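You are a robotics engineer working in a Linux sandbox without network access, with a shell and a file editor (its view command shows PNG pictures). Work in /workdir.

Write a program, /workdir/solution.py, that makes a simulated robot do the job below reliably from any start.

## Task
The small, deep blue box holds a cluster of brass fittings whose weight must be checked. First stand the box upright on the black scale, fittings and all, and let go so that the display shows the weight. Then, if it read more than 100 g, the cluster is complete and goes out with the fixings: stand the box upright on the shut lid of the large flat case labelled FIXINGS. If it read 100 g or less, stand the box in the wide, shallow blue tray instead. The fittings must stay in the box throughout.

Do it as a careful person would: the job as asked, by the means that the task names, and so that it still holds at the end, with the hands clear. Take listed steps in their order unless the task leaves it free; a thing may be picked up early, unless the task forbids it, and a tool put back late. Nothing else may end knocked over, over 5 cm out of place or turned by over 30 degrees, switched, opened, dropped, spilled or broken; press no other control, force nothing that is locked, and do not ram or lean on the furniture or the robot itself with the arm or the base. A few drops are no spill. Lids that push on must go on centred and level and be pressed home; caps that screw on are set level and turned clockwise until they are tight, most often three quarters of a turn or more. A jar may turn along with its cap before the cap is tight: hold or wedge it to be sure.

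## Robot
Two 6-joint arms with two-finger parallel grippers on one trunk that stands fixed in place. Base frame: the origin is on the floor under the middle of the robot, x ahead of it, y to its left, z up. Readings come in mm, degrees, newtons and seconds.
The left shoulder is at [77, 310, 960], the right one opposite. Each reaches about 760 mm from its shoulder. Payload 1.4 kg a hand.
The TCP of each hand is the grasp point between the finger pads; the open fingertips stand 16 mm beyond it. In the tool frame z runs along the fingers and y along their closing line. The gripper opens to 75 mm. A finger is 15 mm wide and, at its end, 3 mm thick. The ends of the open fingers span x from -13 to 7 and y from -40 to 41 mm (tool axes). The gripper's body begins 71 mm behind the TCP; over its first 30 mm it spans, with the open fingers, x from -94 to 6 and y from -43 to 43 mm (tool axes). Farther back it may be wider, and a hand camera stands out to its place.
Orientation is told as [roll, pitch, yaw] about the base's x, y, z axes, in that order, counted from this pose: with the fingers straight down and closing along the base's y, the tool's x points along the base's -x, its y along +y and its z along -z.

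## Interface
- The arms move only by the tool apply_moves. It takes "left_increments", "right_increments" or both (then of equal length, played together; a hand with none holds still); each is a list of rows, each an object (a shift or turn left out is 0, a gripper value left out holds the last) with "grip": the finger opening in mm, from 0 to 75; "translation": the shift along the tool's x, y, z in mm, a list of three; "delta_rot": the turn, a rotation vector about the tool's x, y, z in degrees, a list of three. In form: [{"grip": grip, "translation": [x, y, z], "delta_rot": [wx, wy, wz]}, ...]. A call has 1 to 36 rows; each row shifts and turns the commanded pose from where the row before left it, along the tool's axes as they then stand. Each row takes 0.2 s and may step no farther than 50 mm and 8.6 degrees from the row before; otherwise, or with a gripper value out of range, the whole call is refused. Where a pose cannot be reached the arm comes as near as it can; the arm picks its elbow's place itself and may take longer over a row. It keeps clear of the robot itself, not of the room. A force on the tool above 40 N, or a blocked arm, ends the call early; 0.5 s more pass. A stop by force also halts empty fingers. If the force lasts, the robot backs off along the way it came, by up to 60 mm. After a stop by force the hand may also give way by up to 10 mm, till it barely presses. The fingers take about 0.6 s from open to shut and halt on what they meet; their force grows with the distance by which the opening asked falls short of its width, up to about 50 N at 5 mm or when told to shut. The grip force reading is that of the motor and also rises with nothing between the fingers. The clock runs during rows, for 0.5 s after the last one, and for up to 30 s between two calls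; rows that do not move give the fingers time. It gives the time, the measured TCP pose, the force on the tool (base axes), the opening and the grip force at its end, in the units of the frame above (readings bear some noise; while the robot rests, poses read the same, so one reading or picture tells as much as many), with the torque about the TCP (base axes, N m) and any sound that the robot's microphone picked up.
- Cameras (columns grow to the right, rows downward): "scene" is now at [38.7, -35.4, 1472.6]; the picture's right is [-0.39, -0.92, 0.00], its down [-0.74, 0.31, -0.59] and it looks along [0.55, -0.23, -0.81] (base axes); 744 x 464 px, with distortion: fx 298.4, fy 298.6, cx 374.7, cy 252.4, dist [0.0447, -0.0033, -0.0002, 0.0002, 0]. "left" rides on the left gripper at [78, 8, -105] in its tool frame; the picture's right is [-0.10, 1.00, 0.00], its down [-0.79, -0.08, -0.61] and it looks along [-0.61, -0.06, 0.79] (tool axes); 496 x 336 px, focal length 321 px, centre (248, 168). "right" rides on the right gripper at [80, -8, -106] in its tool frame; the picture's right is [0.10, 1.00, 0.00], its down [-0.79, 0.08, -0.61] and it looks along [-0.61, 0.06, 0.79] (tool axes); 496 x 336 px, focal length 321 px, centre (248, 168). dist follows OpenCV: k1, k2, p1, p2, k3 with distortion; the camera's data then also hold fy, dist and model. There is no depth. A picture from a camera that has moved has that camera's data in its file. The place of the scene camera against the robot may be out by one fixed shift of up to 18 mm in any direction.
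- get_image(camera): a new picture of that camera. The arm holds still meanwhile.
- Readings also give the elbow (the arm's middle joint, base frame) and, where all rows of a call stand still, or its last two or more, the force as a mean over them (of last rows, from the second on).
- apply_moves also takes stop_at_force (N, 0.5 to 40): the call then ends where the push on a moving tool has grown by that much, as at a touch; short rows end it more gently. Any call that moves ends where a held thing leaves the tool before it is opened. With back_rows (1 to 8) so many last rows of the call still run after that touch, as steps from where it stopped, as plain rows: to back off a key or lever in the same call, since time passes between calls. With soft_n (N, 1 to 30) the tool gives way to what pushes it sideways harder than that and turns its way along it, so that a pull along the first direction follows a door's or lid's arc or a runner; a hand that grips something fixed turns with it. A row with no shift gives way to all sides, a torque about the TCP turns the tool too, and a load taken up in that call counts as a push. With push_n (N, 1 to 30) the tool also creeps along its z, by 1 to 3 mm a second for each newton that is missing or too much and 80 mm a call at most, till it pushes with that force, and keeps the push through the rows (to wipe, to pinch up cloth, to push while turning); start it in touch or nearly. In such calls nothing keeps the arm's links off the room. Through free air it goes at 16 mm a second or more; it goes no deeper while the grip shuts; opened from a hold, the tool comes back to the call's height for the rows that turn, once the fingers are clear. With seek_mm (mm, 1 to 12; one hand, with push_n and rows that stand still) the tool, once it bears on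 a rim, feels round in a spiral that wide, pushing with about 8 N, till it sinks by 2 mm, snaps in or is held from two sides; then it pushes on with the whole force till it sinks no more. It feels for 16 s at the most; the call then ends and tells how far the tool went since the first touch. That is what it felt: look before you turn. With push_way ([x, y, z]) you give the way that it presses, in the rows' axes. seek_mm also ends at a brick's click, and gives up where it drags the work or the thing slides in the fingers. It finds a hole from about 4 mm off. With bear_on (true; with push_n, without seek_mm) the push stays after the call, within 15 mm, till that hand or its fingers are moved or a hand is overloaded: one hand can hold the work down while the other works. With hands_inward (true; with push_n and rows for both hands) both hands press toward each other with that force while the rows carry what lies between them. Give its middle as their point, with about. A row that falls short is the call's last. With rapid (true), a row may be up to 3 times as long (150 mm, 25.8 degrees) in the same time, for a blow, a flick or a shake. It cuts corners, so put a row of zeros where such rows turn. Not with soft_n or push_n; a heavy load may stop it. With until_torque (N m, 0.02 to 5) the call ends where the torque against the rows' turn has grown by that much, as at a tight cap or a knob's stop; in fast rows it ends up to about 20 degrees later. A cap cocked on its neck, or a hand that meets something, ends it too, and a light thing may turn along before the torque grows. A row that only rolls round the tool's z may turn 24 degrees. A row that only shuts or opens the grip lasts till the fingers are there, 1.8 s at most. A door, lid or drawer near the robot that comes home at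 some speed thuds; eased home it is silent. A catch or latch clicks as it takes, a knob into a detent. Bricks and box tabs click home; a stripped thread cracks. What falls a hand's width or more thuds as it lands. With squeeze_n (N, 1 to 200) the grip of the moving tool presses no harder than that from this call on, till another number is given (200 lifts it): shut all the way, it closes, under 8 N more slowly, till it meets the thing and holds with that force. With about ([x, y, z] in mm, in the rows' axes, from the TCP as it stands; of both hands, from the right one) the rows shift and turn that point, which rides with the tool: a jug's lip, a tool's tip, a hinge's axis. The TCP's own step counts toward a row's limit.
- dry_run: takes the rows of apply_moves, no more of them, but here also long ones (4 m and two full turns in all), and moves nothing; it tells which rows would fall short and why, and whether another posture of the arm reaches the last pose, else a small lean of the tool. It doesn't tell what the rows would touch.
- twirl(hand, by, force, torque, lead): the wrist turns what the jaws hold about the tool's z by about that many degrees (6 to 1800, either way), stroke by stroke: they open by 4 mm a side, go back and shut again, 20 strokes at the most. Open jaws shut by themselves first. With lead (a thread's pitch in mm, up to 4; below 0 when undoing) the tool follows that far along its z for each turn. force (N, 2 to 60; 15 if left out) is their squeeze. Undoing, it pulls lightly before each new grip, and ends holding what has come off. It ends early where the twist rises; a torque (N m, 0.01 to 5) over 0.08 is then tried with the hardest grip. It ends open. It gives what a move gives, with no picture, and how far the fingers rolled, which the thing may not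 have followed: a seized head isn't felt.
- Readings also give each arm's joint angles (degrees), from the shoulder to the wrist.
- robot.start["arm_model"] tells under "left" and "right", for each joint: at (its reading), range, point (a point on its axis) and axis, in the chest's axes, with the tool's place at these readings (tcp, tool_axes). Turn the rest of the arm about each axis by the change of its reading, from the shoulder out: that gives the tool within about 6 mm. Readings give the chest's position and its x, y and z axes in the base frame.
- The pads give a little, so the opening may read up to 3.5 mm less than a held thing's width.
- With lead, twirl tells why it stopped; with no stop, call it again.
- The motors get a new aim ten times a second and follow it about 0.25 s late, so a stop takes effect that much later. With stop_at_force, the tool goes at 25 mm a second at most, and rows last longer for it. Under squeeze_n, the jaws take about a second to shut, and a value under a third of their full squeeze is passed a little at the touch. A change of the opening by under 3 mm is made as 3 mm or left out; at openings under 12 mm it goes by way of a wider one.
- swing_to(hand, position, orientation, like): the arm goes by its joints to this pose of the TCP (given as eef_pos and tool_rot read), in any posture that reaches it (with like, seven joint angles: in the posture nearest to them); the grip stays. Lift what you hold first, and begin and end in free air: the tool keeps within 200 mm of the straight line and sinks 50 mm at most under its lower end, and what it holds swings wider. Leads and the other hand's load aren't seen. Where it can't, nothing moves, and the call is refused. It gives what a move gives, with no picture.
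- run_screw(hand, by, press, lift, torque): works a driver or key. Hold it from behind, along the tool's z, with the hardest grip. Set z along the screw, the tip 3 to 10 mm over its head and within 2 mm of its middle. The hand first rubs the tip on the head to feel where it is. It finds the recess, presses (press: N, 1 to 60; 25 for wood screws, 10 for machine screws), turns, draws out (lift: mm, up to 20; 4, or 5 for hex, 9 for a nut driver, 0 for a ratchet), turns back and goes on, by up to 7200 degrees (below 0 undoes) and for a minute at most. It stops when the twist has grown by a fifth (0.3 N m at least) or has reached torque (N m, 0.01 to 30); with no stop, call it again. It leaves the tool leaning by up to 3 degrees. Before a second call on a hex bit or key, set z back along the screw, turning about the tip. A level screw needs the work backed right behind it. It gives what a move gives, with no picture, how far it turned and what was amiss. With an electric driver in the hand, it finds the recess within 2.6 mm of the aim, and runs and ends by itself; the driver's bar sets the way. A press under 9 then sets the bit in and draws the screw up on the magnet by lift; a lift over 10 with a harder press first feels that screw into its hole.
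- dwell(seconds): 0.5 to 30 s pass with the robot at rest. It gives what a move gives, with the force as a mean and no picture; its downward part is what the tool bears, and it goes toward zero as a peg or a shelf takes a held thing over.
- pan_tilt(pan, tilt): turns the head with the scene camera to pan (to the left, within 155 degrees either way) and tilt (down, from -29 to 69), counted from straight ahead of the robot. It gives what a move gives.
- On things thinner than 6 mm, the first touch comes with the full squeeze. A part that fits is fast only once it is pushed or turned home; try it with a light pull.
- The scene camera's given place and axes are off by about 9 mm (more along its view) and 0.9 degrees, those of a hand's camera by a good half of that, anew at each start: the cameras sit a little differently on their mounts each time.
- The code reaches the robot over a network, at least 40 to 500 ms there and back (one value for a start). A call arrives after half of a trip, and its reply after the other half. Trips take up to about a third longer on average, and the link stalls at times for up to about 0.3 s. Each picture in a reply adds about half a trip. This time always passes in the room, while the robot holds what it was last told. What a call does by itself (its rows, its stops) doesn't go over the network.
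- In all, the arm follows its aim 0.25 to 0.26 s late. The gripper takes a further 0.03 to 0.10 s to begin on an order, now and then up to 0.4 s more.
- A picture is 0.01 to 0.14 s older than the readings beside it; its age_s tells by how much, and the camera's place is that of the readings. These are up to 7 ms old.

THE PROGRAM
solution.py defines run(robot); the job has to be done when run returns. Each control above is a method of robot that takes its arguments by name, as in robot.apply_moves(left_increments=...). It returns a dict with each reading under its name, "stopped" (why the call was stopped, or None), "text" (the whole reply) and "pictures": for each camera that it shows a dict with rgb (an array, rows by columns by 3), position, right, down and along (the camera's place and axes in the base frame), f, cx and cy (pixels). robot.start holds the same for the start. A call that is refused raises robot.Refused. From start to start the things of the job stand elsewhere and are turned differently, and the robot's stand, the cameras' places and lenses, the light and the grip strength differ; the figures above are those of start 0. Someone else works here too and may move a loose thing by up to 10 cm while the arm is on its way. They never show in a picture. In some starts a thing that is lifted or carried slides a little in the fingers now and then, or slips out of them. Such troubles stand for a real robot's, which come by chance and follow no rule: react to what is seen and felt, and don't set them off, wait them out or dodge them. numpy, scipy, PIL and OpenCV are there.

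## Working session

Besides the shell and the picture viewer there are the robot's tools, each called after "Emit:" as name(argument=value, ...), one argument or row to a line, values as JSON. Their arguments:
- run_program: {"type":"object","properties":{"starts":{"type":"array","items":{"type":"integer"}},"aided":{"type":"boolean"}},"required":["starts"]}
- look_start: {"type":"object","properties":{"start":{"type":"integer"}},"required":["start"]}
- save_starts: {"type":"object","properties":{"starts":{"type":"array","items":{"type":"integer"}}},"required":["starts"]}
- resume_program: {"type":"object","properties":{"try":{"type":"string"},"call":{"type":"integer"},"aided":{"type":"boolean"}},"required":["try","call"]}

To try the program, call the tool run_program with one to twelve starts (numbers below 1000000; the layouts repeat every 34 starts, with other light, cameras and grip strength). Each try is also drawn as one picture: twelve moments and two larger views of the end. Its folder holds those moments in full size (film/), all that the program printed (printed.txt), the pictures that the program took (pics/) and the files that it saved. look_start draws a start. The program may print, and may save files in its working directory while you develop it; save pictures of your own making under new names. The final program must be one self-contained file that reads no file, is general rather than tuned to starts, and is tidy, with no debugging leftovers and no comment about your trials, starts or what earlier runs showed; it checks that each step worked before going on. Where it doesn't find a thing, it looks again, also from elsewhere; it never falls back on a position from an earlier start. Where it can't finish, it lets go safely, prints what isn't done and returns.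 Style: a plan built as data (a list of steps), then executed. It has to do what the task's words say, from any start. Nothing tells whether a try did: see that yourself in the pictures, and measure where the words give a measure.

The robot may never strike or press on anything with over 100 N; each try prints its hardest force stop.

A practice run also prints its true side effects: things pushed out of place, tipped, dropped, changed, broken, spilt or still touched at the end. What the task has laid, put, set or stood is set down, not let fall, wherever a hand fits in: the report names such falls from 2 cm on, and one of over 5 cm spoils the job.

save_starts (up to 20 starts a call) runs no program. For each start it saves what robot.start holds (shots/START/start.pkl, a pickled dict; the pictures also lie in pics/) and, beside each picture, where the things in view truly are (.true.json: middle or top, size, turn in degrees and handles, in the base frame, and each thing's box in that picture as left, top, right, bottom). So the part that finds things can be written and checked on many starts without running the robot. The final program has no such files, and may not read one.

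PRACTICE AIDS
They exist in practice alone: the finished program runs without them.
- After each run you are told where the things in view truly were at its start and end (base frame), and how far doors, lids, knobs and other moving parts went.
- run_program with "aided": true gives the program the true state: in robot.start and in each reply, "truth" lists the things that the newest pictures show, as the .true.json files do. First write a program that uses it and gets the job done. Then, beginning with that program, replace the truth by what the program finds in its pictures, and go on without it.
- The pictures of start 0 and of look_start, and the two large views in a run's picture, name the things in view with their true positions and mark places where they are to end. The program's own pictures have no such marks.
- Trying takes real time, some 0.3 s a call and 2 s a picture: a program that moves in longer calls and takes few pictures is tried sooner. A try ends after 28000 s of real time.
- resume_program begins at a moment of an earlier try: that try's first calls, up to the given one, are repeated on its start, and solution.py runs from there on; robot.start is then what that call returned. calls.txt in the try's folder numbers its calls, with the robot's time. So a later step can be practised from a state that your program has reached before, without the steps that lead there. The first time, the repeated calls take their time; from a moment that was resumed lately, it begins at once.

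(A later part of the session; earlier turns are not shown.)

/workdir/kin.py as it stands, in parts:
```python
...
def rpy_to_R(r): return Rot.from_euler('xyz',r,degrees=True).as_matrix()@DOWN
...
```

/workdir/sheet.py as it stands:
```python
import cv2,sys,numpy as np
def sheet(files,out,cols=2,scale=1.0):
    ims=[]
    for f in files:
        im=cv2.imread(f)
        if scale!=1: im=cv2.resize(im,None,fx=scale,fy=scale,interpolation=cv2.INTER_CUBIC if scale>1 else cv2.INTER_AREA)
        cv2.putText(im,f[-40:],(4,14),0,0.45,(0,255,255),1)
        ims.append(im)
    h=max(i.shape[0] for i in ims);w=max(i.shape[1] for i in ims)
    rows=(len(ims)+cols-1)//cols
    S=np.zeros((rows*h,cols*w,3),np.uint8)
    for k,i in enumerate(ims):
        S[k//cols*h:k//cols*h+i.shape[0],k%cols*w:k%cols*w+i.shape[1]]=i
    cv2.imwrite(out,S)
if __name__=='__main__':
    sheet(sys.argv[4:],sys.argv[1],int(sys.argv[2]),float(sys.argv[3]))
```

Emit:
run_program(
  starts=[0,3,5,10],
  aided=true,
)

```text
start 0: the program ran to its end; ended at 32 s after 33 calls; force stops 0; side effects: none; picture: runs/005_start0/film.png
truly, at the start (base frame, mm): junction box middle [480.0, 99.0, 770.0], turned 135.0 degrees; mixing scale middle [669.0, 151.0, 744.0], turned 120.0 degrees; organizer lid middle [539.0, -297.0, 799.0], turned to -0.0 degrees (shut 0.0, open 110.0); abrasive disc middle [272.0, -138.0, 766.0], turned 135.0 degrees; organizer latch middle [368.0, -227.0, 794.0], turned to -0.0 degrees (shut 0.0, open 70.0); abrasive disc carton middle [255.0, -163.0, 750.0], turned -135.0 degrees; masking tape roll middle [364.0, -46.0, 759.0], turned 135.0 degrees; corner bracket middle [463.0, -265.0, 759.0], turned 149.0 degrees; wire nut middle [407.0, -322.0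, 751.0], turned -177.0 degrees; corner bracket middle [506.0, -223.0, 759.0], turned 164.0 degrees; driver bit middle [562.0, -166.0, 742.0], turned 135.0 degrees; brass tee middle [492.0, 86.0, 746.0], turned 135.0 degrees; screw organizer middle [539.0, -298.0, 766.0], turned -135.0 degrees; brass elbow middle [460.0, 117.0, 746.0], turned 135.0 degrees; driver bit middle [604.0, -123.0, 742.0], turned 135.0 degrees; wire nut middle [520.0, -435.0, 751.0], turned 140.0 degrees
truly, at the end (base frame, mm): junction box middle [480.0, 99.0, 770.0], turned 135.0 degrees; mixing scale middle [669.0, 151.0, 744.0], turned 120.0 degrees; organizer lid middle [539.0, -297.0, 799.0], turned to -0.0 degrees (shut 0.0, open 110.0); masking tape roll middle [364.0, -46.0, 759.0], turned 135.0 degrees; brass elbow middle [460.0, 117.0, 746.0], turned 135.0 degrees; brass tee middle [492.0, 86.0, 746.0], turned 135.0 degrees; abrasive disc middle [272.0, -138.0, 766.0], turned 135.0 degrees; organizer latch middle [368.0, -227.0, 794.0], turned to -0.0 degrees (shut 0.0, open 70.0); abrasive disc carton middle [255.0, -163.0, 750.0], turned -135.0 degrees; corner bracket middle [506.0, -223.0, 759.0], turned 164.0 degrees; corner bracket middle [463.0, -265.0, 759.0], turned 149.0 degrees; wire nut middle [407.0, -322.0, 751.0], turned -177.0 degrees; screw organizer middle [539.0, -298.0, 766.0], turned -135.0 degrees; mixing scale tare button middle [715.0, 242.0, 754.0], slid to -0.0 (shut 0.0, open 2.0)
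truly, parts that move: organizer lid turns from 0 (shut) to 110 (open) degrees: -0 at the start, -0 to -0 on the way, -0 at the end; organizer latch turns from 0 (shut) to 70 (open) degrees: -0 at the start, -0 to -0 on the way, -0 at the end; mixing scale tare button slides from 0 (shut) to 2 (open) mm: -0 at the start, -0 to -0 on the way, -0 at the end
[ 200  560 1000] [ 0.  0. 60.] -> [199.1, 558.6, 1000.5] [0.3, 0.0, 59.4] [0.3, -0.7, 0.4] [-61.2, 14.5, 0.0, 83.5, 81.9, 90.3, -1.9]
[ 200 -560 1000] [  0.   0. -60.] -> [200.0, -560.0, 999.9] [-0.3, -0.3, -60.1] [-2.6, 5.2, -3.8] [-61.3, 14.7, 0.0, 83.4, 81.6, 90.3, -1.2]
[416.4 162.6 940. ] [  0.  -5. -45.] -> [415.9, 163.1, 941.8] [0.1, -5.1, -44.8] [-1.5, 1.2, -0.7] [22.7, 29.3, 0.0, 75.6, 70.3, 88.2, -22.0]
[451.7 127.3 880. ] [  0. -10. -45.] -> [453.0, 129.9, 881.7] [0.3, -10.1, -44.8] [7.4, -2.5, 1.1] [24.2, 37.4, 0.0, 76.3, 56.7, 86.7, -20.3]
[444.6 134.3 860. ] [  0. -30. -45.] -> [446.4, 133.2, 858.3] [0.1, -29.6, -44.9] [4.6, -2.1, -1.0] [21.0, 22.5, 0.0, 108.1, 21.9, 78.5, -21.1]
[444.6 134.3 840. ] [ -0. -45. -45.] -> [445.8, 133.3, 836.5] [0.4, -44.1, -45.2] [4.8, -2.0, -1.7] [18.3, 18.9, 0.0, 126.4, -6.3, 72.0, -19.9]
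[469.4 109.6 835. ] [ -0. -45. -45.] -> [469.4, 111.0, 839.3] [0.4, -45.8, -45.4] [-5.1, 1.9, 1.5] [20.1, 23.4, 0.0, 120.2, -6.7, 72.5, -18.2]
[444.6 134.3 890. ] [ -0. -45. -45.] -> [448.8, 131.9, 891.6] [0.4, -45.7, -45.0] [3.9, -2.1, -1.3] [18.1, 11.6, 0.0, 121.8, 4.0, 71.5, -19.5]
[450.  99. 880.] [  0. -20.  10.] -> [449.3, 99.9, 881.6] [-0.2, -19.7, 10.0] [-7.1, 4.8, -1.5] [28.3, 32.0, 0.0, 85.4, 46.7, 101.9, 36.7]
[497.1 193.1 900. ] [  0.   -5.  -13.7] -> [496.9, 193.0, 903.2] [0.3, -5.3, -13.6] [-11.7, 3.2, -2.4] [13.9, 49.0, 0.0, 51.7, 73.9, 90.3, 0.3]
[584.5 171.7 890. ] [  0.  -22.  -13.7] -> [583.5, 172.4, 893.4] [0.1, -22.2, -13.6] [-8.6, 2.1, -1.1] [13.7, 55.6, 0.0, 42.9, 59.3, 90.2, 0.1]
[600 360 890] [  0. -22.   6.] -> [599.9, 371.0, 893.2] [0.5, -22.7, 7.2] [-12.1, 0.4, -2.0] [-7.4, 57.2, 0.0, 40.1, 60.1, 90.4, -0.2]
[ 200  560 1000] [ 0.  0. 60.] -> [201.0, 562.6, 997.8] [0.4, 0.2, 60.1] [4.3, 5.8, 2.8] [-61.3, 15.8, 0.0, 82.6, 81.9, 90.4, -1.2]
[ 400 -300 1000] [0. 0. 0.] -> [399.6, -299.8, 1001.8] [0.2, -0.6, 0.3] [-5.6, -1.2, -3.0] [0.0, 25.2, 0.0, 68.7, 85.5, 89.8, -0.3]
[ 479. -297.  909.] [  0. -20.   0.] -> [481.1, -297.6, 912.1] [0.2, -20.3, 0.0] [2.0, -0.2, 1.4] [0.3, 24.9, 0.0, 89.5, 45.3, 89.9, 0.3]
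[ 479. -197.  879.] [  0. -45.  10.] -> [481.0, -195.9, 877.8] [0.4, -44.6, 10.3] [5.7, 1.6, -0.8] [14.6, 14.1, 0.0, 122.3, -1.0, 92.6, 3.1]
[390.  19. 900.] [  0. -20.  40.] -> [389.1, 18.0, 901.9] [-0.3, -20.2, 40.2] [-2.3, -1.3, 0.1] [44.3, 33.7, 0.0, 78.4, 47.8, 91.7, 3.8]

start 3: the program ran to its end; ended at 25 s after 33 calls; force stops 0; side effects: none; picture: runs/005_start3/film.png
truly, at the start (base frame, mm): junction box middle [516.0, 135.0, 770.0], turned 135.0 degrees; mixing scale middle [665.0, 224.0, 744.0], turned -149.0 degrees; organizer lid middle [575.0, -261.0, 799.0], turned to -0.0 degrees (shut 0.0, open 110.0); abrasive disc middle [308.0, -103.0, 766.0], turned 135.0 degrees; organizer latch middle [403.0, -191.0, 794.0], turned to -0.0 degrees (shut 0.0, open 70.0); abrasive disc carton middle [290.0, -127.0, 750.0], turned -135.0 degrees; masking tape roll middle [400.0, -11.0, 759.0], turned 135.0 degrees; wire nut middle [442.0, -286.0, 751.0], turned -177.0 degrees; corner bracket middle [499.0, -230.0, 759.0], turned 149.0 degrees; corner bracket middle [541.0, -187.0, 759.0], turned 164.0 degrees; screw organizer middle [574.0, -263.0, 766.0], turned -135.0 degrees; brass tee middle [527.0, 121.0, 746.0], turned 135.0 degrees; brass elbow middle [495.0, 152.0, 746.0], turned 135.0 degrees; driver bit middle [640.0, -88.0, 742.0], turned 135.0 degrees; mixing scale tare button middle [574.0, 269.0, 754.0], slid to -0.0 (shut 0.0, open 2.0); corner bracket middle [612.0, -343.0, 759.0], turned 142.0 degrees
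truly, at the end (base frame, mm): junction box middle [516.0, 135.0, 770.0], turned 135.0 degrees; mixing scale middle [665.0, 224.0, 744.0], turned -149.0 degrees; organizer lid middle [575.0, -261.0, 799.0], turned to -0.0 degrees (shut 0.0, open 110.0); masking tape roll middle [400.0, -11.0, 759.0], turned 135.0 degrees; brass elbow middle [495.0, 152.0, 746.0], turned 135.0 degrees; abrasive disc middle [308.0, -103.0, 766.0], turned 135.0 degrees; organizer latch middle [403.0, -191.0, 794.0], turned to -0.0 degrees (shut 0.0, open 70.0); abrasive disc carton middle [290.0, -127.0, 750.0], turned -135.0 degrees; mixing scale tare button middle [574.0, 269.0, 754.0], slid to -0.0 (shut 0.0, open 2.0); screw organizer middle [574.0, -263.0, 766.0], turned -135.0 degrees
truly, parts that move: organizer lid turns from 0 (shut) to 110 (open) degrees: -0 at the start, -0 to -0 on the way, -0 at the end; organizer latch turns from 0 (shut) to 70 (open) degrees: -0 at the start, -0 to -0 on the way, -0 at the end; mixing scale tare button slides from 0 (shut) to 2 (open) mm: -0 at the start, -0 to -0 on the way, -0 at the end
[ 200  560 1000] [ 0.  0. 60.] -> [199.0, 559.7, 999.6] [0.3, -0.3, 59.7] [-2.4, -6.1, -3.6] [-61.4, 14.5, 0.0, 83.7, 81.5, 90.3, -1.7]
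[ 200 -560 1000] [  0.   0. -60.] -> [200.4, -561.0, 994.7] [-0.5, 0.3, -60.2] [1.7, -2.2, -1.0] [-61.2, 15.4, 0.0, 83.7, 81.2, 90.5, -1.1]
[452.4 198.6 940. ] [  0.  -5. -45.] -> [453.6, 196.5, 942.0] [0.4, -5.9, -44.7] [-9.6, 2.1, -2.6] [16.6, 34.7, 0.0, 67.0, 72.8, 87.6, -28.0]
[487.7 163.3 880. ] [  0. -10. -45.] -> [487.6, 166.3, 880.8] [0.1, -9.7, -44.8] [1.7, 0.6, 0.9] [18.3, 42.9, 0.0, 67.3, 61.1, 85.8, -26.2]
[480.6 170.3 860. ] [  0. -30. -45.] -> [480.8, 169.7, 856.9] [-0.3, -29.5, -44.6] [6.1, -1.4, 0.1] [14.3, 27.3, 0.0, 101.0, 25.8, 75.4, -27.0]
[480.6 170.3 840. ] [ -0. -45. -45.] -> [480.2, 170.4, 835.4] [-0.1, -43.9, -45.0] [6.0, -1.6, -2.7] [11.0, 23.6, 0.0, 119.0, -1.2, 67.1, -25.9]
[505.4 145.6 835. ] [ -0. -45. -45.] -> [505.7, 147.4, 838.4] [0.4, -45.6, -45.4] [-7.2, 2.0, 1.1] [13.3, 27.8, 0.0, 112.8, -1.7, 68.1, -23.6]
[480.6 170.3 890. ] [ -0. -45. -45.] -> [484.2, 169.0, 889.9] [0.4, -45.3, -45.2] [5.3, -2.4, 0.5] [10.9, 17.2, 0.0, 114.3, 8.5, 66.8, -25.6]
[486. 135. 880.] [  0. -20.  10.] -> [485.6, 135.7, 882.7] [-0.5, -20.4, 10.1] [-8.1, 4.2, -2.1] [22.1, 35.1, 0.0, 80.5, 46.6, 100.3, 30.5]
[506.5 243.9 900. ] [-0.  -5.  -7.2] -> [504.0, 245.4, 898.4] [0.5, -4.8, -6.9] [-3.3, 0.6, -1.2] [7.2, 49.0, 0.0, 52.9, 73.4, 90.5, 0.2]
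[595.8 232.7 890. ] [  0.  -22.   -7.2] -> [594.7, 234.2, 891.1] [0.1, -22.0, -6.9] [-13.7, 2.5, -1.4] [7.1, 55.6, 0.0, 43.2, 59.1, 90.1, 0.2]
[600 360 890] [  0. -22.   6.] -> [600.7, 368.8, 893.7] [0.1, -22.7, 6.7] [-1.3, 1.3, 0.4] [-7.2, 57.4, 0.0, 39.5, 60.4, 90.0, -0.4]
[ 200  560 1000] [ 0.  0. 60.] -> [199.6, 558.9, 997.5] [0.1, 1.5, 59.6] [5.4, 5.3, 2.1] [-61.3, 16.2, 0.0, 82.4, 83.0, 90.1, -1.7]
[ 400 -300 1000] [0. 0. 0.] -> [400.3, -299.7, 1001.2] [0.1, -0.7, 0.6] [-4.7, 0.4, -2.2] [0.1, 25.3, 0.0, 68.6, 85.4, 89.9, -0.6]
[ 515. -261.  909.] [  0. -20.   0.] -> [516.6, -261.1, 914.1] [0.1, -20.6, 0.1] [0.5, -0.8, 2.2] [5.0, 33.1, 0.0, 76.7, 49.7, 91.6, 4.6]
[ 515. -161.  879.] [  0. -45.  10.] -> [516.8, -160.5, 877.3] [-0.1, -44.8, 10.3] [6.5, 1.9, -1.0] [18.5, 22.5, 0.0, 110.8, 2.1, 95.9, 5.8]
[426.  55. 900.] [  0. -20.  40.] -> [426.1, 54.2, 903.4] [-0.1, -20.3, 39.7] [-8.6, -8.4, -2.6] [44.2, 47.6, 0.0, 54.8, 57.3, 91.7, 4.3]

start 5: the program ran to its end; ended at 26 s after 33 calls; force stops 0; side effects: none; picture: runs/005_start5/film.png
truly, at the start (base frame, mm): junction box middle [551.0, 99.0, 770.0], turned 135.0 degrees; mixing scale middle [676.0, 197.0, 744.0], turned 38.0 degrees; organizer lid middle [610.0, -297.0, 799.0], turned to -0.0 degrees (shut 0.0, open 110.0); organizer latch middle [439.0, -227.0, 794.0], turned to -0.0 degrees (shut 0.0, open 70.0); abrasive disc middle [343.0, -138.0, 766.0], turned 135.0 degrees; abrasive disc carton middle [325.0, -163.0, 750.0], turned -135.0 degrees; masking tape roll middle [435.0, -46.0, 759.0], turned 135.0 degrees; wire nut middle [477.0, -322.0, 751.0], turned -177.0 degrees; corner bracket middle [534.0, -265.0, 759.0], turned 149.0 degrees; corner bracket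 middle [576.0, -223.0, 759.0], turned 164.0 degrees; screw organizer middle [609.0, -298.0, 766.0], turned -135.0 degrees; driver bit middle [675.0, -123.0, 742.0], turned 135.0 degrees; brass tee middle [562.0, 86.0, 746.0], turned 135.0 degrees; wire nut middle [590.0, -435.0, 751.0], turned 140.0 degrees; corner bracket middle [647.0, -378.0, 759.0], turned 142.0 degrees
truly, at the end (base frame, mm): junction box middle [551.0, 99.0, 770.0], turned 135.0 degrees; mixing scale middle [676.0, 197.0, 744.0], turned 38.0 degrees; organizer lid middle [610.0, -297.0, 799.0], turned to -0.0 degrees (shut 0.0, open 110.0); masking tape roll middle [435.0, -46.0, 759.0], turned 135.0 degrees; brass tee middle [562.0, 86.0, 746.0], turned 135.0 degrees; abrasive disc middle [343.0, -138.0, 766.0], turned 135.0 degrees; organizer latch middle [439.0, -227.0, 794.0], turned to -0.0 degrees (shut 0.0, open 70.0); abrasive disc carton middle [325.0, -163.0, 750.0], turned -135.0 degrees; mixing scale tare button middle [772.0, 163.0, 754.0], slid to -0.0 (shut 0.0, open 2.0); screw organizer middle [609.0, -298.0, 766.0], turned -135.0 degrees
truly, parts that move: organizer lid turns from 0 (shut) to 110 (open) degrees: -0 at the start, -0 to -0 on the way, -0 at the end; organizer latch turns from 0 (shut) to 70 (open) degrees: -0 at the start, -0 to -0 on the way, -0 at the end; mixing scale tare button slides from 0 (shut) to 2 (open) mm: -0 at the start, -0 to -0 on the way, -0 at the end
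[ 200  560 1000] [ 0.  0. 60.] -> [200.0, 559.7, 1000.0] [0.1, -0.5, 59.7] [-2.4, -5.5, -3.1] [-61.3, 14.5, 0.0, 83.6, 81.5, 90.1, -1.6]
[ 200 -560 1000] [  0.   0. -60.] -> [199.8, -560.7, 995.7] [-0.5, 0.7, -60.0] [0.5, 0.1, -2.9] [-61.3, 15.6, 0.0, 83.3, 81.7, 90.5, -1.3]
[487.4 162.6 940. ] [  0.  -5. -45.] -> [488.1, 161.1, 944.7] [0.5, -5.6, -44.8] [-11.8, 4.1, -3.4] [19.6, 49.9, 0.0, 40.6, 84.3, 88.1, -25.1]
[522.7 127.3 880. ] [  0. -10. -45.] -> [523.1, 130.5, 882.6] [0.4, -10.1, -45.1] [-11.2, 6.5, -2.3] [20.9, 57.5, 0.0, 40.6, 72.5, 86.2, -23.9]
[515.6 134.3 860. ] [  0. -30. -45.] -> [515.6, 133.8, 855.6] [-0.1, -29.5, -45.0] [2.9, -1.4, -0.3] [17.7, 36.1, 0.0, 87.4, 29.9, 76.8, -24.2]
[515.6 134.3 840. ] [ -0. -45. -45.] -> [516.0, 134.6, 834.9] [0.0, -44.2, -45.2] [4.3, -1.2, -1.7] [14.9, 31.0, 0.0, 107.7, 1.2, 69.5, -22.7]
[540.4 109.6 835. ] [ -0. -45. -45.] -> [541.6, 110.3, 840.3] [0.5, -45.8, -45.7] [-7.6, 2.5, 1.7] [16.9, 35.5, 0.0, 100.0, 2.3, 70.3, -20.9]
[515.6 134.3 890. ] [ -0. -45. -45.] -> [519.2, 132.6, 889.3] [0.2, -45.1, -45.0] [4.5, -1.7, -0.3] [15.0, 25.4, 0.0, 102.9, 10.6, 69.4, -22.1]
[521.  99. 880.] [  0. -20.  10.] -> [521.3, 99.4, 883.7] [-0.4, -20.5, 10.1] [-11.7, 5.5, -2.2] [24.5, 47.3, 0.0, 59.5, 55.8, 101.2, 32.8]
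[503.8 225.8 900. ] [ 0.  -5.  -9.5] -> [504.5, 228.8, 902.0] [0.1, -5.6, -9.0] [-6.4, 1.9, -2.6] [9.1, 48.8, 0.0, 52.3, 73.3, 90.1, 0.1]
[592.6 210.9 890. ] [  0.  -22.   -9.5] -> [592.5, 213.5, 894.0] [0.2, -22.2, -9.2] [-15.2, 2.3, -2.2] [9.3, 55.9, 0.0, 42.1, 59.8, 90.3, 0.1]
[600 360 890] [  0. -22.   6.] -> [600.1, 368.8, 894.5] [-0.1, -22.9, 6.9] [-14.9, 0.0, -3.3] [-7.3, 57.0, 0.0, 40.2, 60.0, 89.8, -0.4]
[ 200  560 1000] [ 0.  0. 60.] -> [200.6, 561.9, 1000.3] [0.3, 0.0, 59.6] [3.1, 3.3, 3.0] [-61.3, 15.4, 0.0, 82.4, 82.2, 90.3, -1.7]
[ 400 -300 1000] [0. 0. 0.] -> [399.7, -299.2, 1001.8] [0.5, -0.4, 0.3] [-5.3, -0.1, -1.8] [-0.1, 25.4, 0.0, 68.3, 85.8, 89.5, -0.5]
[ 550. -297.  909.] [  0. -20.   0.] -> [547.3, -296.8, 907.2] [0.4, -19.5, 0.0] [-5.9, -0.9, -2.1] [0.2, 41.9, 0.0, 63.7, 54.9, 89.6, 0.2]
[ 550. -197.  879.] [  0. -45.  10.] -> [551.1, -197.1, 876.0] [0.2, -44.4, 10.3] [6.1, 1.4, -0.4] [12.1, 27.3, 0.0, 103.9, 4.4, 91.1, 1.3]
[461.  19. 900.] [  0. -20.  40.] -> [460.7, 19.1, 903.2] [-0.1, -20.4, 39.7] [-8.4, -5.8, -1.5] [38.5, 48.4, 0.0, 53.5, 57.7, 89.7, -1.1]

start 10: the program ran to its end; ended at 37 s after 33 calls; force stops 0; side effects: none; picture: runs/005_start10/film.png
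truly, at the start (base frame, mm): junction box middle [480.0, 170.0, 770.0], turned 135.0 degrees; mixing scale middle [619.0, 272.0, 744.0], turned 139.0 degrees; organizer lid middle [539.0, -226.0, 799.0], turned to -0.0 degrees (shut 0.0, open 110.0); abrasive disc middle [272.0, -67.0, 766.0], turned 135.0 degrees; organizer latch middle [368.0, -156.0, 794.0], turned to -0.0 degrees (shut 0.0, open 70.0); abrasive disc carton middle [255.0, -92.0, 750.0], turned -135.0 degrees; masking tape roll middle [364.0, 25.0, 759.0], turned 135.0 degrees; wire nut middle [407.0, -251.0, 751.0], turned -177.0 degrees; corner bracket middle [506.0, -152.0, 759.0], turned 164.0 degrees; driver bit middle [562.0, -95.0, 742.0], turned 135.0 degrees; screw organizer middle [539.0, -228.0, 766.0], turned -135.0 degrees; brass tee middle [492.0, 157.0, 746.0], turned 135.0 degrees; brass elbow middle [460.0, 187.0, 746.0], turned 135.0 degrees; driver bit middle [604.0, -53.0, 742.0], turned 135.0 degrees
truly, at the end (base frame, mm): junction box middle [480.0, 170.0, 770.0], turned 135.0 degrees; mixing scale middle [619.0, 272.0, 744.0], turned 139.0 degrees; organizer lid middle [539.0, -226.0, 799.0], turned to -0.0 degrees (shut 0.0, open 110.0); masking tape roll middle [364.0, 25.0, 759.0], turned 135.0 degrees; brass elbow middle [460.0, 187.0, 746.0], turned 135.0 degrees; abrasive disc middle [272.0, -67.0, 766.0], turned 135.0 degrees; organizer latch middle [368.0, -156.0, 794.0], turned to -0.0 degrees (shut 0.0, open 70.0); abrasive disc carton middle [255.0, -92.0, 750.0], turned -135.0 degrees; screw organizer middle [539.0, -228.0, 766.0], turned -135.0 degrees; mixing scale tare button middle [634.0, 373.0, 754.0], slid to -0.0 (shut 0.0, open 2.0); driver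 bit middle [717.0, -166.0, 742.0], turned 135.0 degrees; corner bracket middle [619.0, -265.0, 759.0], turned -166.0 degrees
truly, parts that move: organizer lid turns from 0 (shut) to 110 (open) degrees: -0 at the start, -0 to -0 on the way, -0 at the end; organizer latch turns from 0 (shut) to 70 (open) degrees: -0 at the start, -0 to -0 on the way, -0 at the end; mixing scale tare button slides from 0 (shut) to 2 (open) mm: -0 at the start, -0 to -0 on the way, -0 at the end
[ 200  560 1000] [ 0.  0. 60.] -> [200.6, 558.8, 1000.1] [0.0, -0.4, 59.8] [-1.8, -3.9, -2.8] [-61.3, 14.4, 0.0, 83.7, 81.5, 90.0, -1.5]
[ 200 -560 1000] [  0.   0. -60.] -> [200.9, -563.9, 998.1] [-0.5, -0.4, -60.1] [2.0, -3.3, 2.5] [-61.4, 15.5, 0.0, 82.8, 81.3, 90.5, -1.4]
[416.4 233.6 940. ] [  0.  -5. -45.] -> [416.7, 234.2, 943.8] [0.3, -5.6, -44.7] [1.8, -0.6, 1.0] [12.8, 24.0, 0.0, 83.0, 68.1, 87.3, -31.7]
[451.7 198.3 880. ] [  0. -10. -45.] -> [453.4, 199.8, 884.9] [0.4, -10.1, -44.9] [-1.4, 0.5, 1.5] [15.4, 32.0, 0.0, 84.3, 54.7, 85.4, -29.1]
[444.6 205.3 860. ] [  0. -30. -45.] -> [445.9, 204.5, 858.2] [-0.3, -29.4, -44.7] [6.4, -1.5, -0.1] [10.3, 19.3, 0.0, 112.2, 23.8, 73.6, -30.9]
[444.6 205.3 840. ] [ -0. -45. -45.] -> [445.3, 205.4, 836.9] [0.3, -44.1, -45.3] [5.0, 0.0, -1.0] [6.2, 16.3, 0.0, 129.0, -2.4, 64.3, -30.2]
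[469.4 180.6 835. ] [ -0. -45. -45.] -> [466.5, 182.2, 836.2] [-0.1, -45.1, -45.2] [-6.5, 1.7, 0.7] [9.2, 20.5, 0.0, 124.1, -3.7, 65.3, -27.2]
[444.6 205.3 890. ] [ -0. -45. -45.] -> [447.7, 204.8, 890.3] [0.4, -45.4, -45.1] [5.2, -0.8, -0.6] [6.0, 9.0, 0.0, 124.2, 8.4, 63.6, -29.7]
[450. 170. 880.] [  0. -20.  10.] -> [448.6, 170.8, 882.0] [-0.1, -20.1, 9.6] [-7.1, 4.3, -1.2] [19.4, 25.2, 0.0, 95.9, 41.2, 99.5, 27.5]
[509.4 277.5 900. ] [-0.  -5.  -2.9] -> [509.3, 277.3, 903.5] [0.4, -5.5, -2.9] [-9.7, 0.8, -1.3] [3.0, 48.8, 0.0, 51.9, 73.7, 90.5, 0.2]
[599.3 273.  890. ] [  0.  -22.   -2.9] -> [598.5, 273.0, 894.5] [0.2, -22.0, -2.8] [-13.0, 0.2, -2.7] [2.9, 56.0, 0.0, 41.8, 60.2, 90.2, 0.1]
[600 360 890] [  0. -22.   6.] -> [599.8, 364.2, 894.0] [-0.1, -22.4, 6.6] [-15.1, -0.9, -3.1] [-6.8, 57.4, 0.0, 39.4, 60.8, 89.8, -0.2]
[ 200  560 1000] [ 0.  0. 60.] -> [201.2, 563.2, 998.4] [0.4, -0.1, 60.0] [3.6, 4.4, 2.0] [-61.3, 15.6, 0.0, 82.6, 81.6, 90.4, -1.3]
[ 400 -300 1000] [0. 0. 0.] -> [400.0, -298.5, 1001.0] [0.5, -0.4, 0.1] [-8.6, -0.8, -4.2] [0.0, 25.6, 0.0, 68.3, 85.8, 89.5, -0.1]
[ 479. -226.  909.] [  0. -20.   0.] -> [481.0, -225.3, 913.7] [0.5, -20.6, 0.2] [3.3, 0.5, 2.1] [10.3, 26.0, 0.0, 87.6, 45.9, 93.0, 9.5]
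[ 479. -126.  879.] [  0. -45.  10.] -> [480.4, -124.4, 877.4] [0.1, -44.8, 10.2] [6.2, 1.9, 0.2] [25.5, 18.7, 0.0, 116.1, 1.4, 100.7, 11.0]
[390.  90. 900.] [  0. -20.  40.] -> [390.3, 89.6, 903.7] [-0.1, -20.5, 39.7] [-5.7, -7.8, -2.5] [50.1, 48.0, 0.0, 54.0, 57.8, 93.7, 9.8]
```

```bash
cd /workdir; ls runs/005_start3 runs/005_start3/pics | tr '\n' ' '; python3 sheet.py v/a.png 3 1 $(ls runs/005_start3/pics/*.png | tail -14)
```

```text
runs/005_start3: calls.txt film film.png log.pkl pics printed.txt solution.py  runs/005_start3/pics: 000_left.json 000_left.png 000_right.json 000_right.png 000_scene.json 000_scene.png 004_scene.json 004_scene.png 006_left.json 006_left.png 008_left.json 008_left.png 010_left.json 010_left.png 013_left.json 013_left.png 015_left.json 015_left.png 017_left.json 017_left.png 019_left.json 019_left.png 021_left.json 021_left.png 024_left.json 024_left.png 026_left.json 026_left.png 030_right.json 030_right.png 032_right.json 032_right.png 034_right.json 034_right.png 036_right.json 036_right.png 
```

View /workdir/v/a.png

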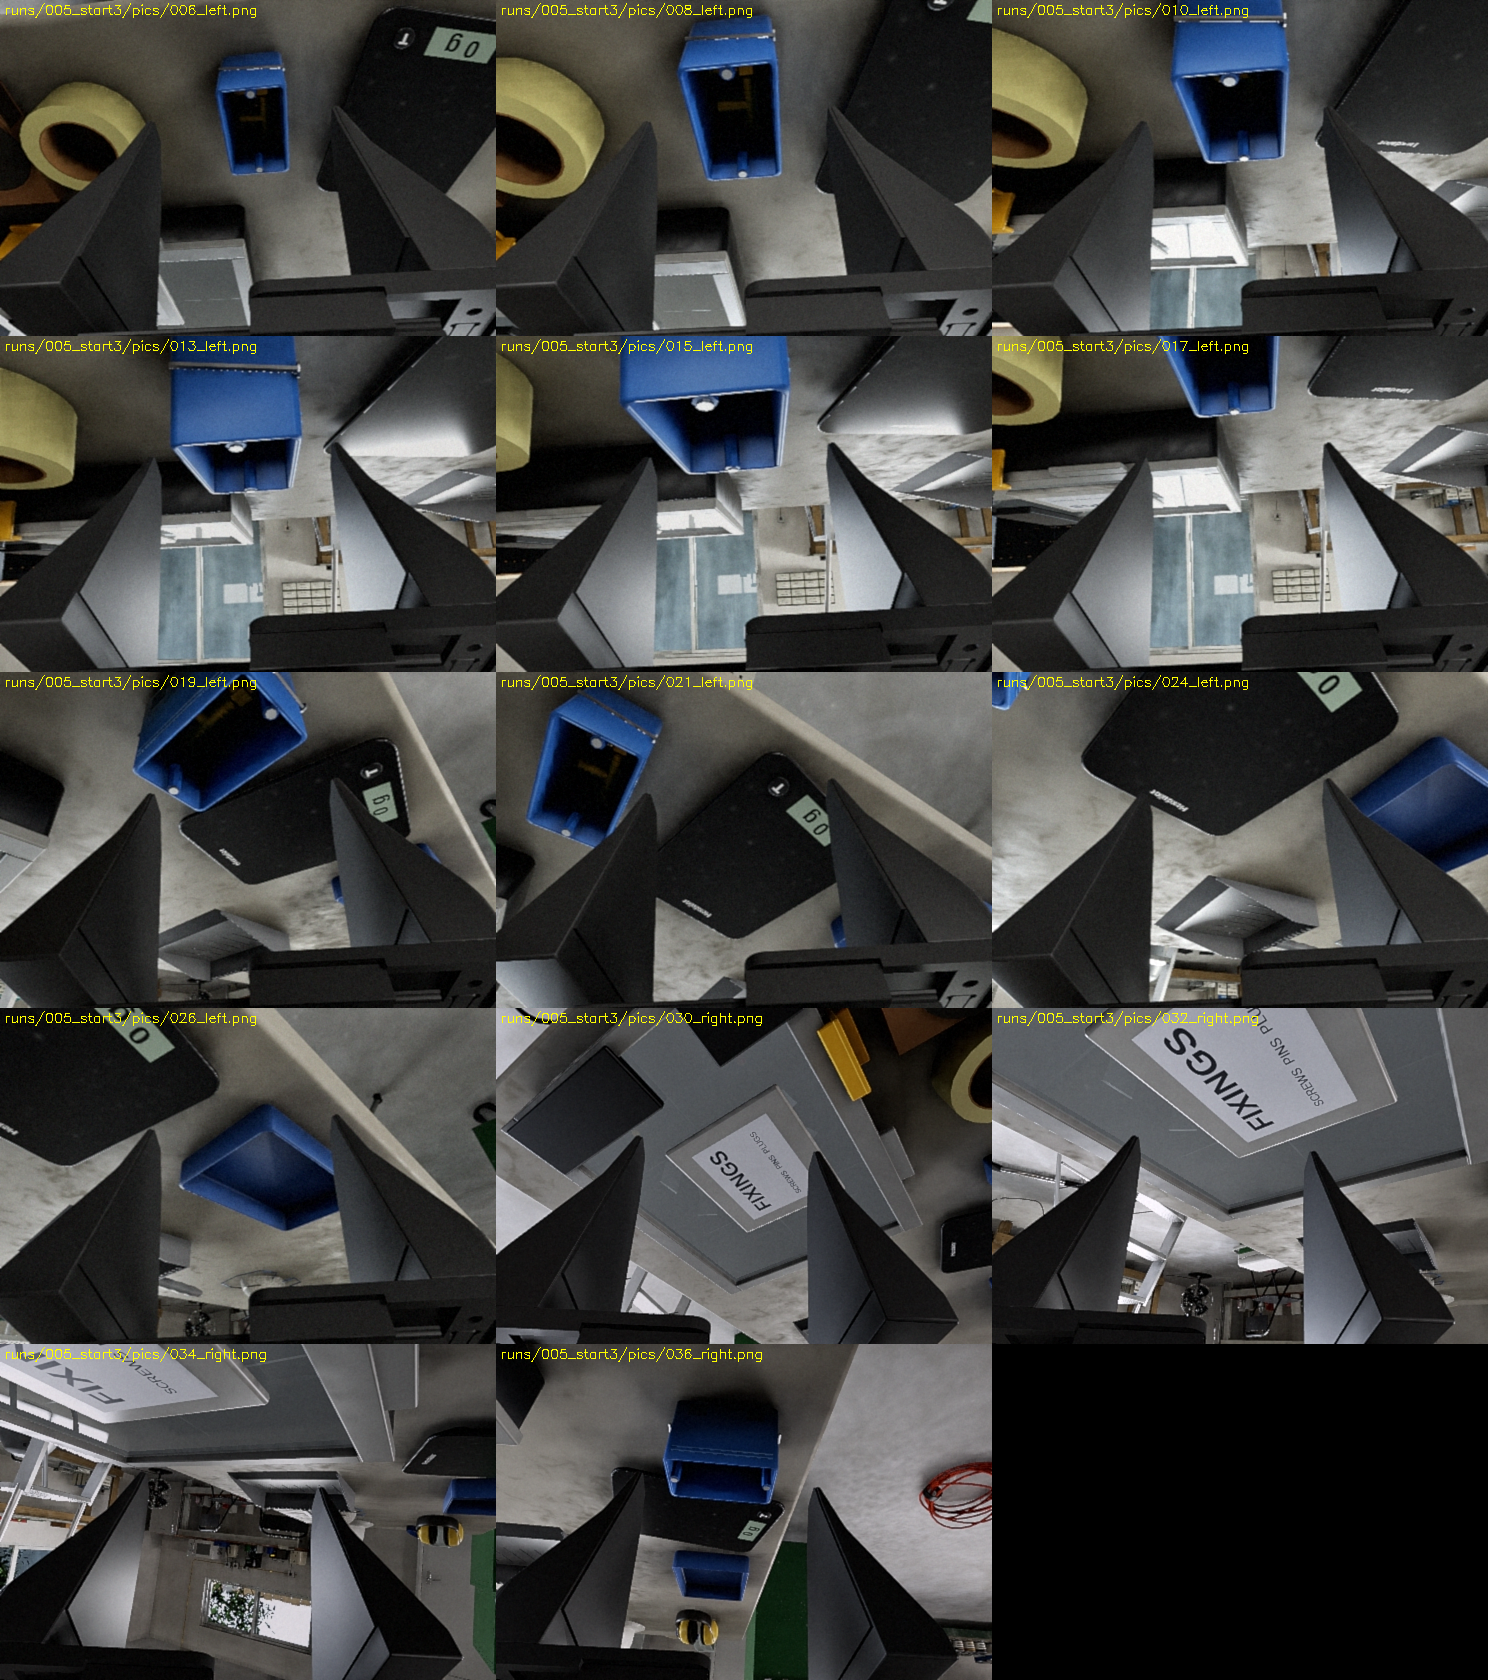

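```bash
cd /workdir; python3 - <<'E'
import cv2,numpy as np
def crop(f,x,y,w,h,s):
    im=cv2.imread(f)[y:y+h,x:x+w]; im=(255*(im/255.)**0.7).astype(np.uint8)
    return cv2.resize(im,None,fx=s,fy=s,interpolation=cv2.INTER_CUBIC)
d='runs/005_start3/pics/'
a=[crop(d+'008_left.png',160,0,160,200,3),crop(d+'013_left.png',155,0,160,200,3),crop(d+'036_right.png',145,20,160,200,3)]
d='runs/005_start0/pics/'
import glob
fs=sorted(glob.glob(d+'*left.png'))
b=[crop(fs[1],170,30,160,200,3),crop(fs[7],130,0,160,200,3),crop(sorted(glob.glob(d+'*right.png'))[-1],145,20,160,200,3)]
cv2.imwrite('v/a.png',np.vstack([np.hstack(a),np.hstack(b)]))
E
```

```text
(no output)
```

View /workdir/v/a.png

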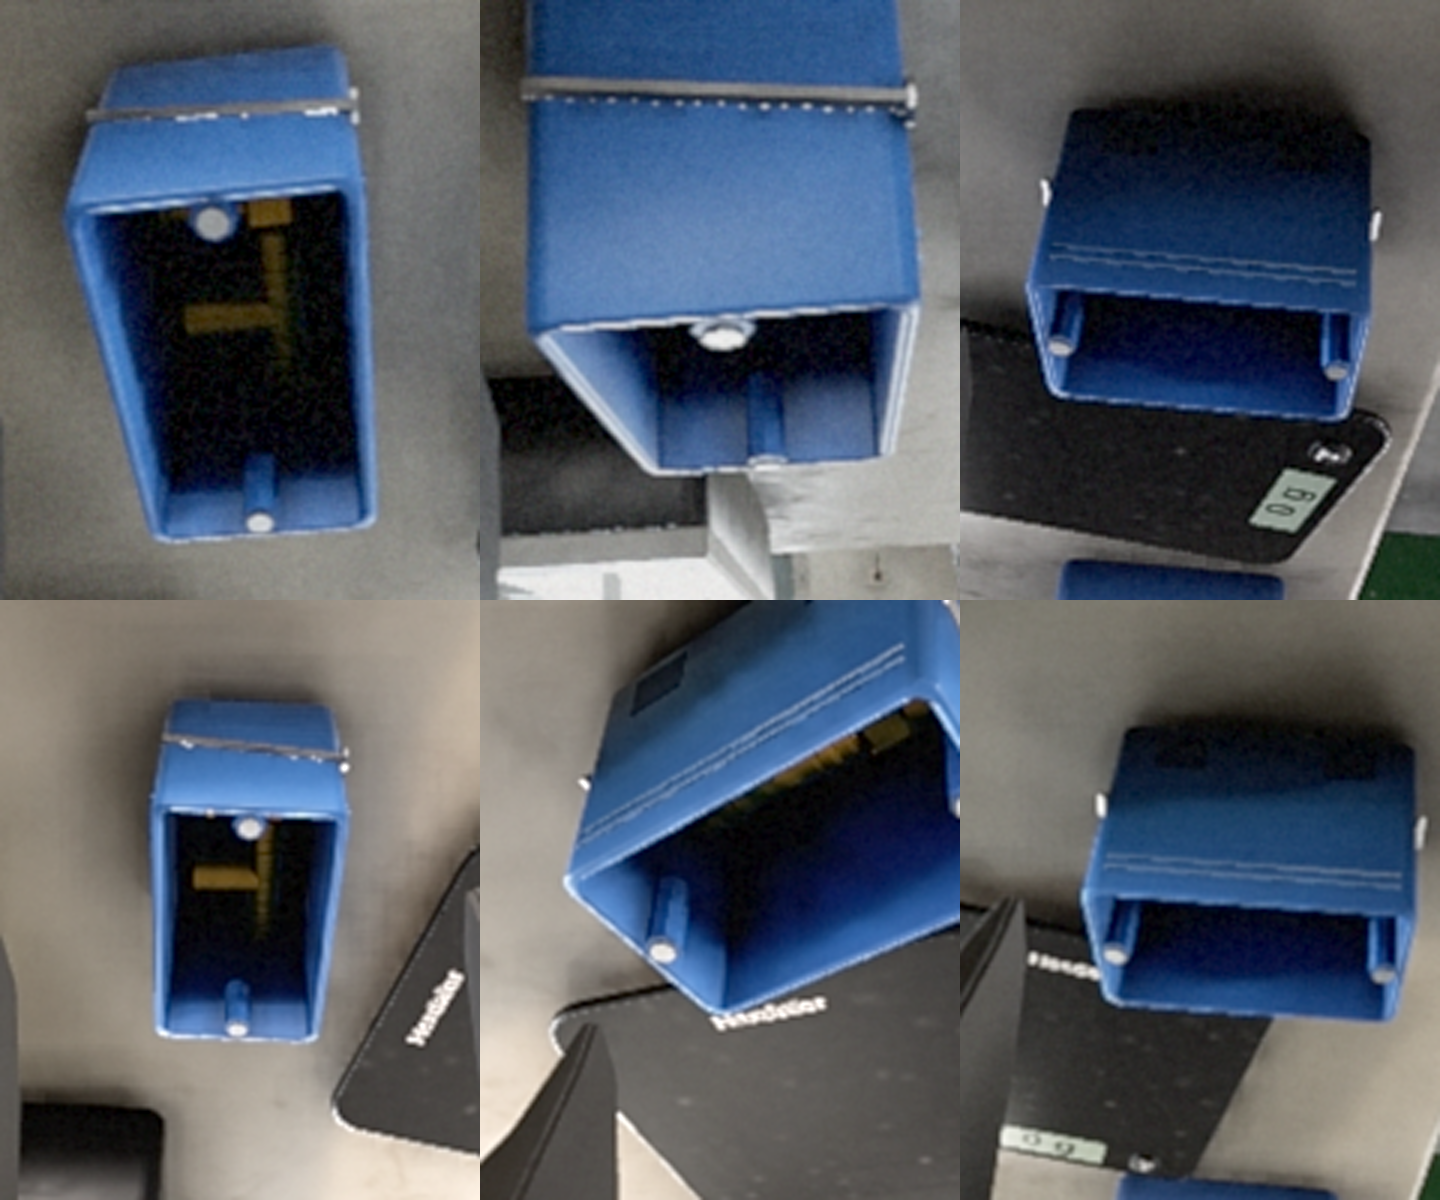

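```bash
cd /workdir; cat > vis.py <<'E'
import cv2
class View:
    def __init__(s,p):
        s.rgb=np.asarray(p['rgb']); s.pos=np.array(p['position'],float)
        s.R=Rot.from_matrix(np.array([p['right'],p['down'],p['along']],float).T).as_matrix()
        s.K=np.array([[p['f'],0,p['cx']],[0,p.get('fy',p['f']),p['cy']],[0,0,1.]])
        s.dist=np.array(p.get('dist',np.zeros(5)),float)
    def project(s,P):
        c=(np.asarray(P,float)-s.pos)@s.R
        xy=c[...,:2]/np.maximum(c[...,2:],1e-3)
        r2=np.minimum((xy**2).sum(-1,keepdims=True),4)
        xy=xy*(1+s.dist[0]*r2+s.dist[1]*r2**2+s.dist[4]*r2**3)
        return xy*[s.K[0,0],s.K[1,1]]+s.K[:2,2]-0.5
    def rays(s,px):
        xy=cv2.undistortPoints(np.asarray(px,float).reshape(-1,1,2)+0.5,s.K,s.dist).reshape(-1,2)
        return np.c_[xy,np.ones(len(xy))]@s.R.T
    def on_plane(s,px,z):
        d=s.rays(px); return s.pos+d*((z-s.pos[2])/np.minimum(d[:,2],-1e-6))[:,None]
def rounded(l,w,r,n=4):
    a=np.linspace(0,np.pi/2,n); out=[]
    for k,(sx,sy) in enumerate(((1,1),(-1,1),(-1,-1),(1,-1))):
        out.append(np.c_[sx*(l/2-r)+r*np.cos(a+k*np.pi/2),sy*(w/2-r)+r*np.sin(a+k*np.pi/2)])
    return np.vstack(out)
def prism(l,w,h,r):
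    o=rounded(l,w,r); return np.vstack([np.c_[o,np.zeros(len(o))],np.c_[o,np.full(len(o),h)]])
def hull_dist(px,pts):
    h=px[cv2.convexHull(px.astype(np.float32),returnPoints=False)[:,0]]
    e=np.roll(h,-1,0)-h; n=np.c_[e[:,1],-e[:,0]]; n/=np.maximum(np.linalg.norm(n,axis=1),1e-9)[:,None]
    return (pts@n.T-(h*n).sum(1)).max(1)
def blue_mask(rgb):
    f=cv2.GaussianBlur(rgb.astype(np.float32),(0,0),0.8)
    return ((f[...,2]-f[...,0])>0.3*(f[...,2]+f[...,0])+5)&(f[...,2]>f[...,1]+4)
E
cat > t1.py <<'E'
exec(open('kin.py').read());exec(open('vis.py').read())
np.set_printoptions(precision=1,suppress=True,linewidth=170)
M=prism(95,58,70,4)
tiles=[]
for st in (0,3,5,10):
    log=pickle.load(open(f'runs/005_start{st}/log.pkl','rb'))
    b=[t for t in log[0]['truth'] if t['name']=='junction box'][0]
    c0=np.array(b['centre'])-[0,0,35]
    print('start',st)
    for k,e in enumerate(log):
        if k not in (1,2,3,4,7,8,14): continue
        v=View(e['pic']); m=blue_mask(v.rgb).astype(np.uint8)
        R0=Rot.from_euler('z',b['yaw'],degrees=True).as_matrix()
        px=v.project(M@R0.T+c0)
        roi=np.zeros_like(m); cv2.fillConvexPoly(roi,cv2.convexHull(px.astype(np.int32)),1)
        n,lab=cv2.connectedComponents(cv2.morphologyEx(m,cv2.MORPH_CLOSE,np.ones((5,5))))
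        cnt=np.bincount(lab[roi>0],minlength=n);cnt[0]=0
        keep=np.isin(lab,np.where(cnt>200)[0]).astype(np.uint8)&m
        P=np.argwhere(keep)[:,::-1].astype(np.int32)
        hl=np.zeros_like(m);cv2.fillConvexPoly(hl,cv2.convexHull(P),1)
        pts=max(cv2.findContours(hl,cv2.RETR_EXTERNAL,cv2.CHAIN_APPROX_NONE)[0],key=len)[:,0]
        near=cv2.dilate(keep,np.ones((3,3)))
        pts=pts[(near[pts[:,1],pts[:,0]]>0)&(pts[:,0]>1)&(pts[:,1]>1)&(pts[:,0]<494)&(pts[:,1]<334)].astype(float)
        def model(x): return (M-[0,0,55])@(Rot.from_rotvec(np.radians(x[3:])).as_matrix()@R0).T+c0+[0,0,55]+x[:3]
        def res(x): return np.r_[hull_dist(v.project(model(x)),pts)+0.3,x[3:5]/5]
        r=least_squares(res,np.zeros(6),loss='soft_l1',f_scale=1)
        x=r.x; Re=Rot.from_rotvec(np.radians(x[3:])).as_matrix()
        Rt=rpy_to_R(e['rot']); tcp=np.array(e['pos'])
        true_tcp=Re.T@(tcp-(c0+[0,0,55]+x[:3]))+c0+[0,0,55]
        print(k,e['h'],'boxerr',x[:3],'hand rot err',-x[3:],'tcp err',true_tcp-tcp,'rms %.2f'%np.sqrt(np.mean(r.fun**2)))
        im=v.rgb[...,::-1].copy()
        cv2.polylines(im,[cv2.convexHull(v.project(model(x)).astype(np.float32)).round().astype(np.int32)],True,(0,255,0))
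        cv2.polylines(im,[cv2.convexHull(px.astype(np.int32))],True,(0,0,255))
        if k in (1,3,14): tiles.append(im[:230,100:400])
cv2.imwrite('v/a.png',np.vstack([np.hstack(tiles[i:i+3]) for i in range(0,12,3)]))
E
python3 t1.py
```

```text
start 0
1 left boxerr [  8.6 -16.8 -19. ] hand rot err [0.3 3.3 7.4] tcp err [-8.4  6.4 23.6] rms 0.66
2 left boxerr [ 12.5 -16.3 -16. ] hand rot err [-2.2  1.9  7.4] tcp err [-15.   15.1  15.5] rms 0.89
3 left boxerr [ 17.2 -13.3 -12.5] hand rot err [-1.6  4.8  6.4] tcp err [-15.4  10.   15.4] rms 1.18
4 left boxerr [ 20.  -12.4  -5.6] hand rot err [-2.6  5.3  2.4] tcp err [-17.   12.6   8.3] rms 0.48
7 left boxerr [ 17.2   1.8 -13.9] hand rot err [-2.2 10.  11.1] tcp err [ 2.4 -5.1 20.7] rms 1.88
8 left boxerr [  1.1   2.4 -17.5] hand rot err [-3.5 -3.9  8.5] tcp err [-24.2   6.1  11.9] rms 0.50
14 right boxerr [ 1.2 -0.9 -9.4] hand rot err [-14.1  11.4   0.3] tcp err [26.6 34.4 40.8] rms 1.32
start 3
1 left boxerr [-2.2  1.9 -0.6] hand rot err [ 4.2  6.2 -1.3] tcp err [ 20.4 -12.4  10.1] rms 0.69
2 left boxerr [-3.6 -5.2 -1.5] hand rot err [ 2.9  3.8 -0.4] tcp err [10.   0.6  4.6] rms 0.83
3 left boxerr [-3.2 -1.8  0.7] hand rot err [ 1.5  3.4 -0.4] tcp err [7.5 0.2 2. ] rms 1.25
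4 left boxerr [-4.2  0.7  3.1] hand rot err [ 1.9  3.7 -3.2] tcp err [ 9.  -0.5 -0. ] rms 1.34
7 left boxerr [ -2.8 -14.   -0.2] hand rot err [-0.1  9.6 -0.3] tcp err [18.7 14.2  3.5] rms 1.23
8 left boxerr [-0.1 -8.8 -3.4] hand rot err [ 0.6  5.1 -1.5] tcp err [13.1  7.8  5. ] rms 0.77
14 right boxerr [  7.7 -17.7  -3.4] hand rot err [-12.4  13.4   6.6] tcp err [29.7 37.4 33.7] rms 1.08
start 5
1 left boxerr [11.9 -7.6 -6.5] hand rot err [2.3 5.1 0.9] tcp err [ 1.9  0.  15.3] rms 0.57
2 left boxerr [  9.6 -10.6  -5. ] hand rot err [1.3 3.7 1.4] tcp err [-4.1  7.5  8.2] rms 0.73
3 left boxerr [10.2 -6.4 -0.1] hand rot err [1.8 4.7 0.5] tcp err [-4.9  3.8  4.9] rms 1.25
4 left boxerr [ 9.9 -4.5  5.2] hand rot err [ 0.8  4.  -2.6] tcp err [-5.1  5.9 -1.7] rms 0.54
7 left boxerr [ 8.4 -1.9 -4.6] hand rot err [ 1.1 14.8  4.3] tcp err [18.1 -1.9 11.1] rms 2.11
8 left boxerr [ 8.4 -7.3 -8.3] hand rot err [-1.   2.   1.3] tcp err [-7.3  8.3  7.7] rms 1.42
14 right boxerr [2.  8.4 7.2] hand rot err [-14.8  14.    1.5] tcp err [30.8 22.2 30.6] rms 1.20
start 10
1 left boxerr [-0.1  2.7  1.7] hand rot err [0.5 1.7 1.7] tcp err [ 2.8 -5.9  0.7] rms 0.57
2 left boxerr [0.4 0.9 2.7] hand rot err [-0.2  1.   2. ] tcp err [ 0.1 -1.6 -2.4] rms 0.75
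3 left boxerr [-0.5  5.   0.6] hand rot err [0.1 1.5 2.3] tcp err [ 1.2 -6.5  0.3] rms 1.35
4 left boxerr [-1.5  5.3 -0.2] hand rot err [-1.4  0.5  3.7] tcp err [-0.  -6.3 -0.2] rms 0.64
7 left boxerr [-1.3  3.6  0.9] hand rot err [-1.4 11.7  6. ] tcp err [20.7 -3.6  3.4] rms 1.85
8 left boxerr [-40.3  45.2  64. ] hand rot err [1.6 1.  1.4] tcp err [ 39.7 -44.9 -63.5] rms 0.32
14 right boxerr [-5.1 12.6  6.4] hand rot err [-15.4  12.6   0.3] tcp err [33.5 21.2 30. ] rms 1.17
```

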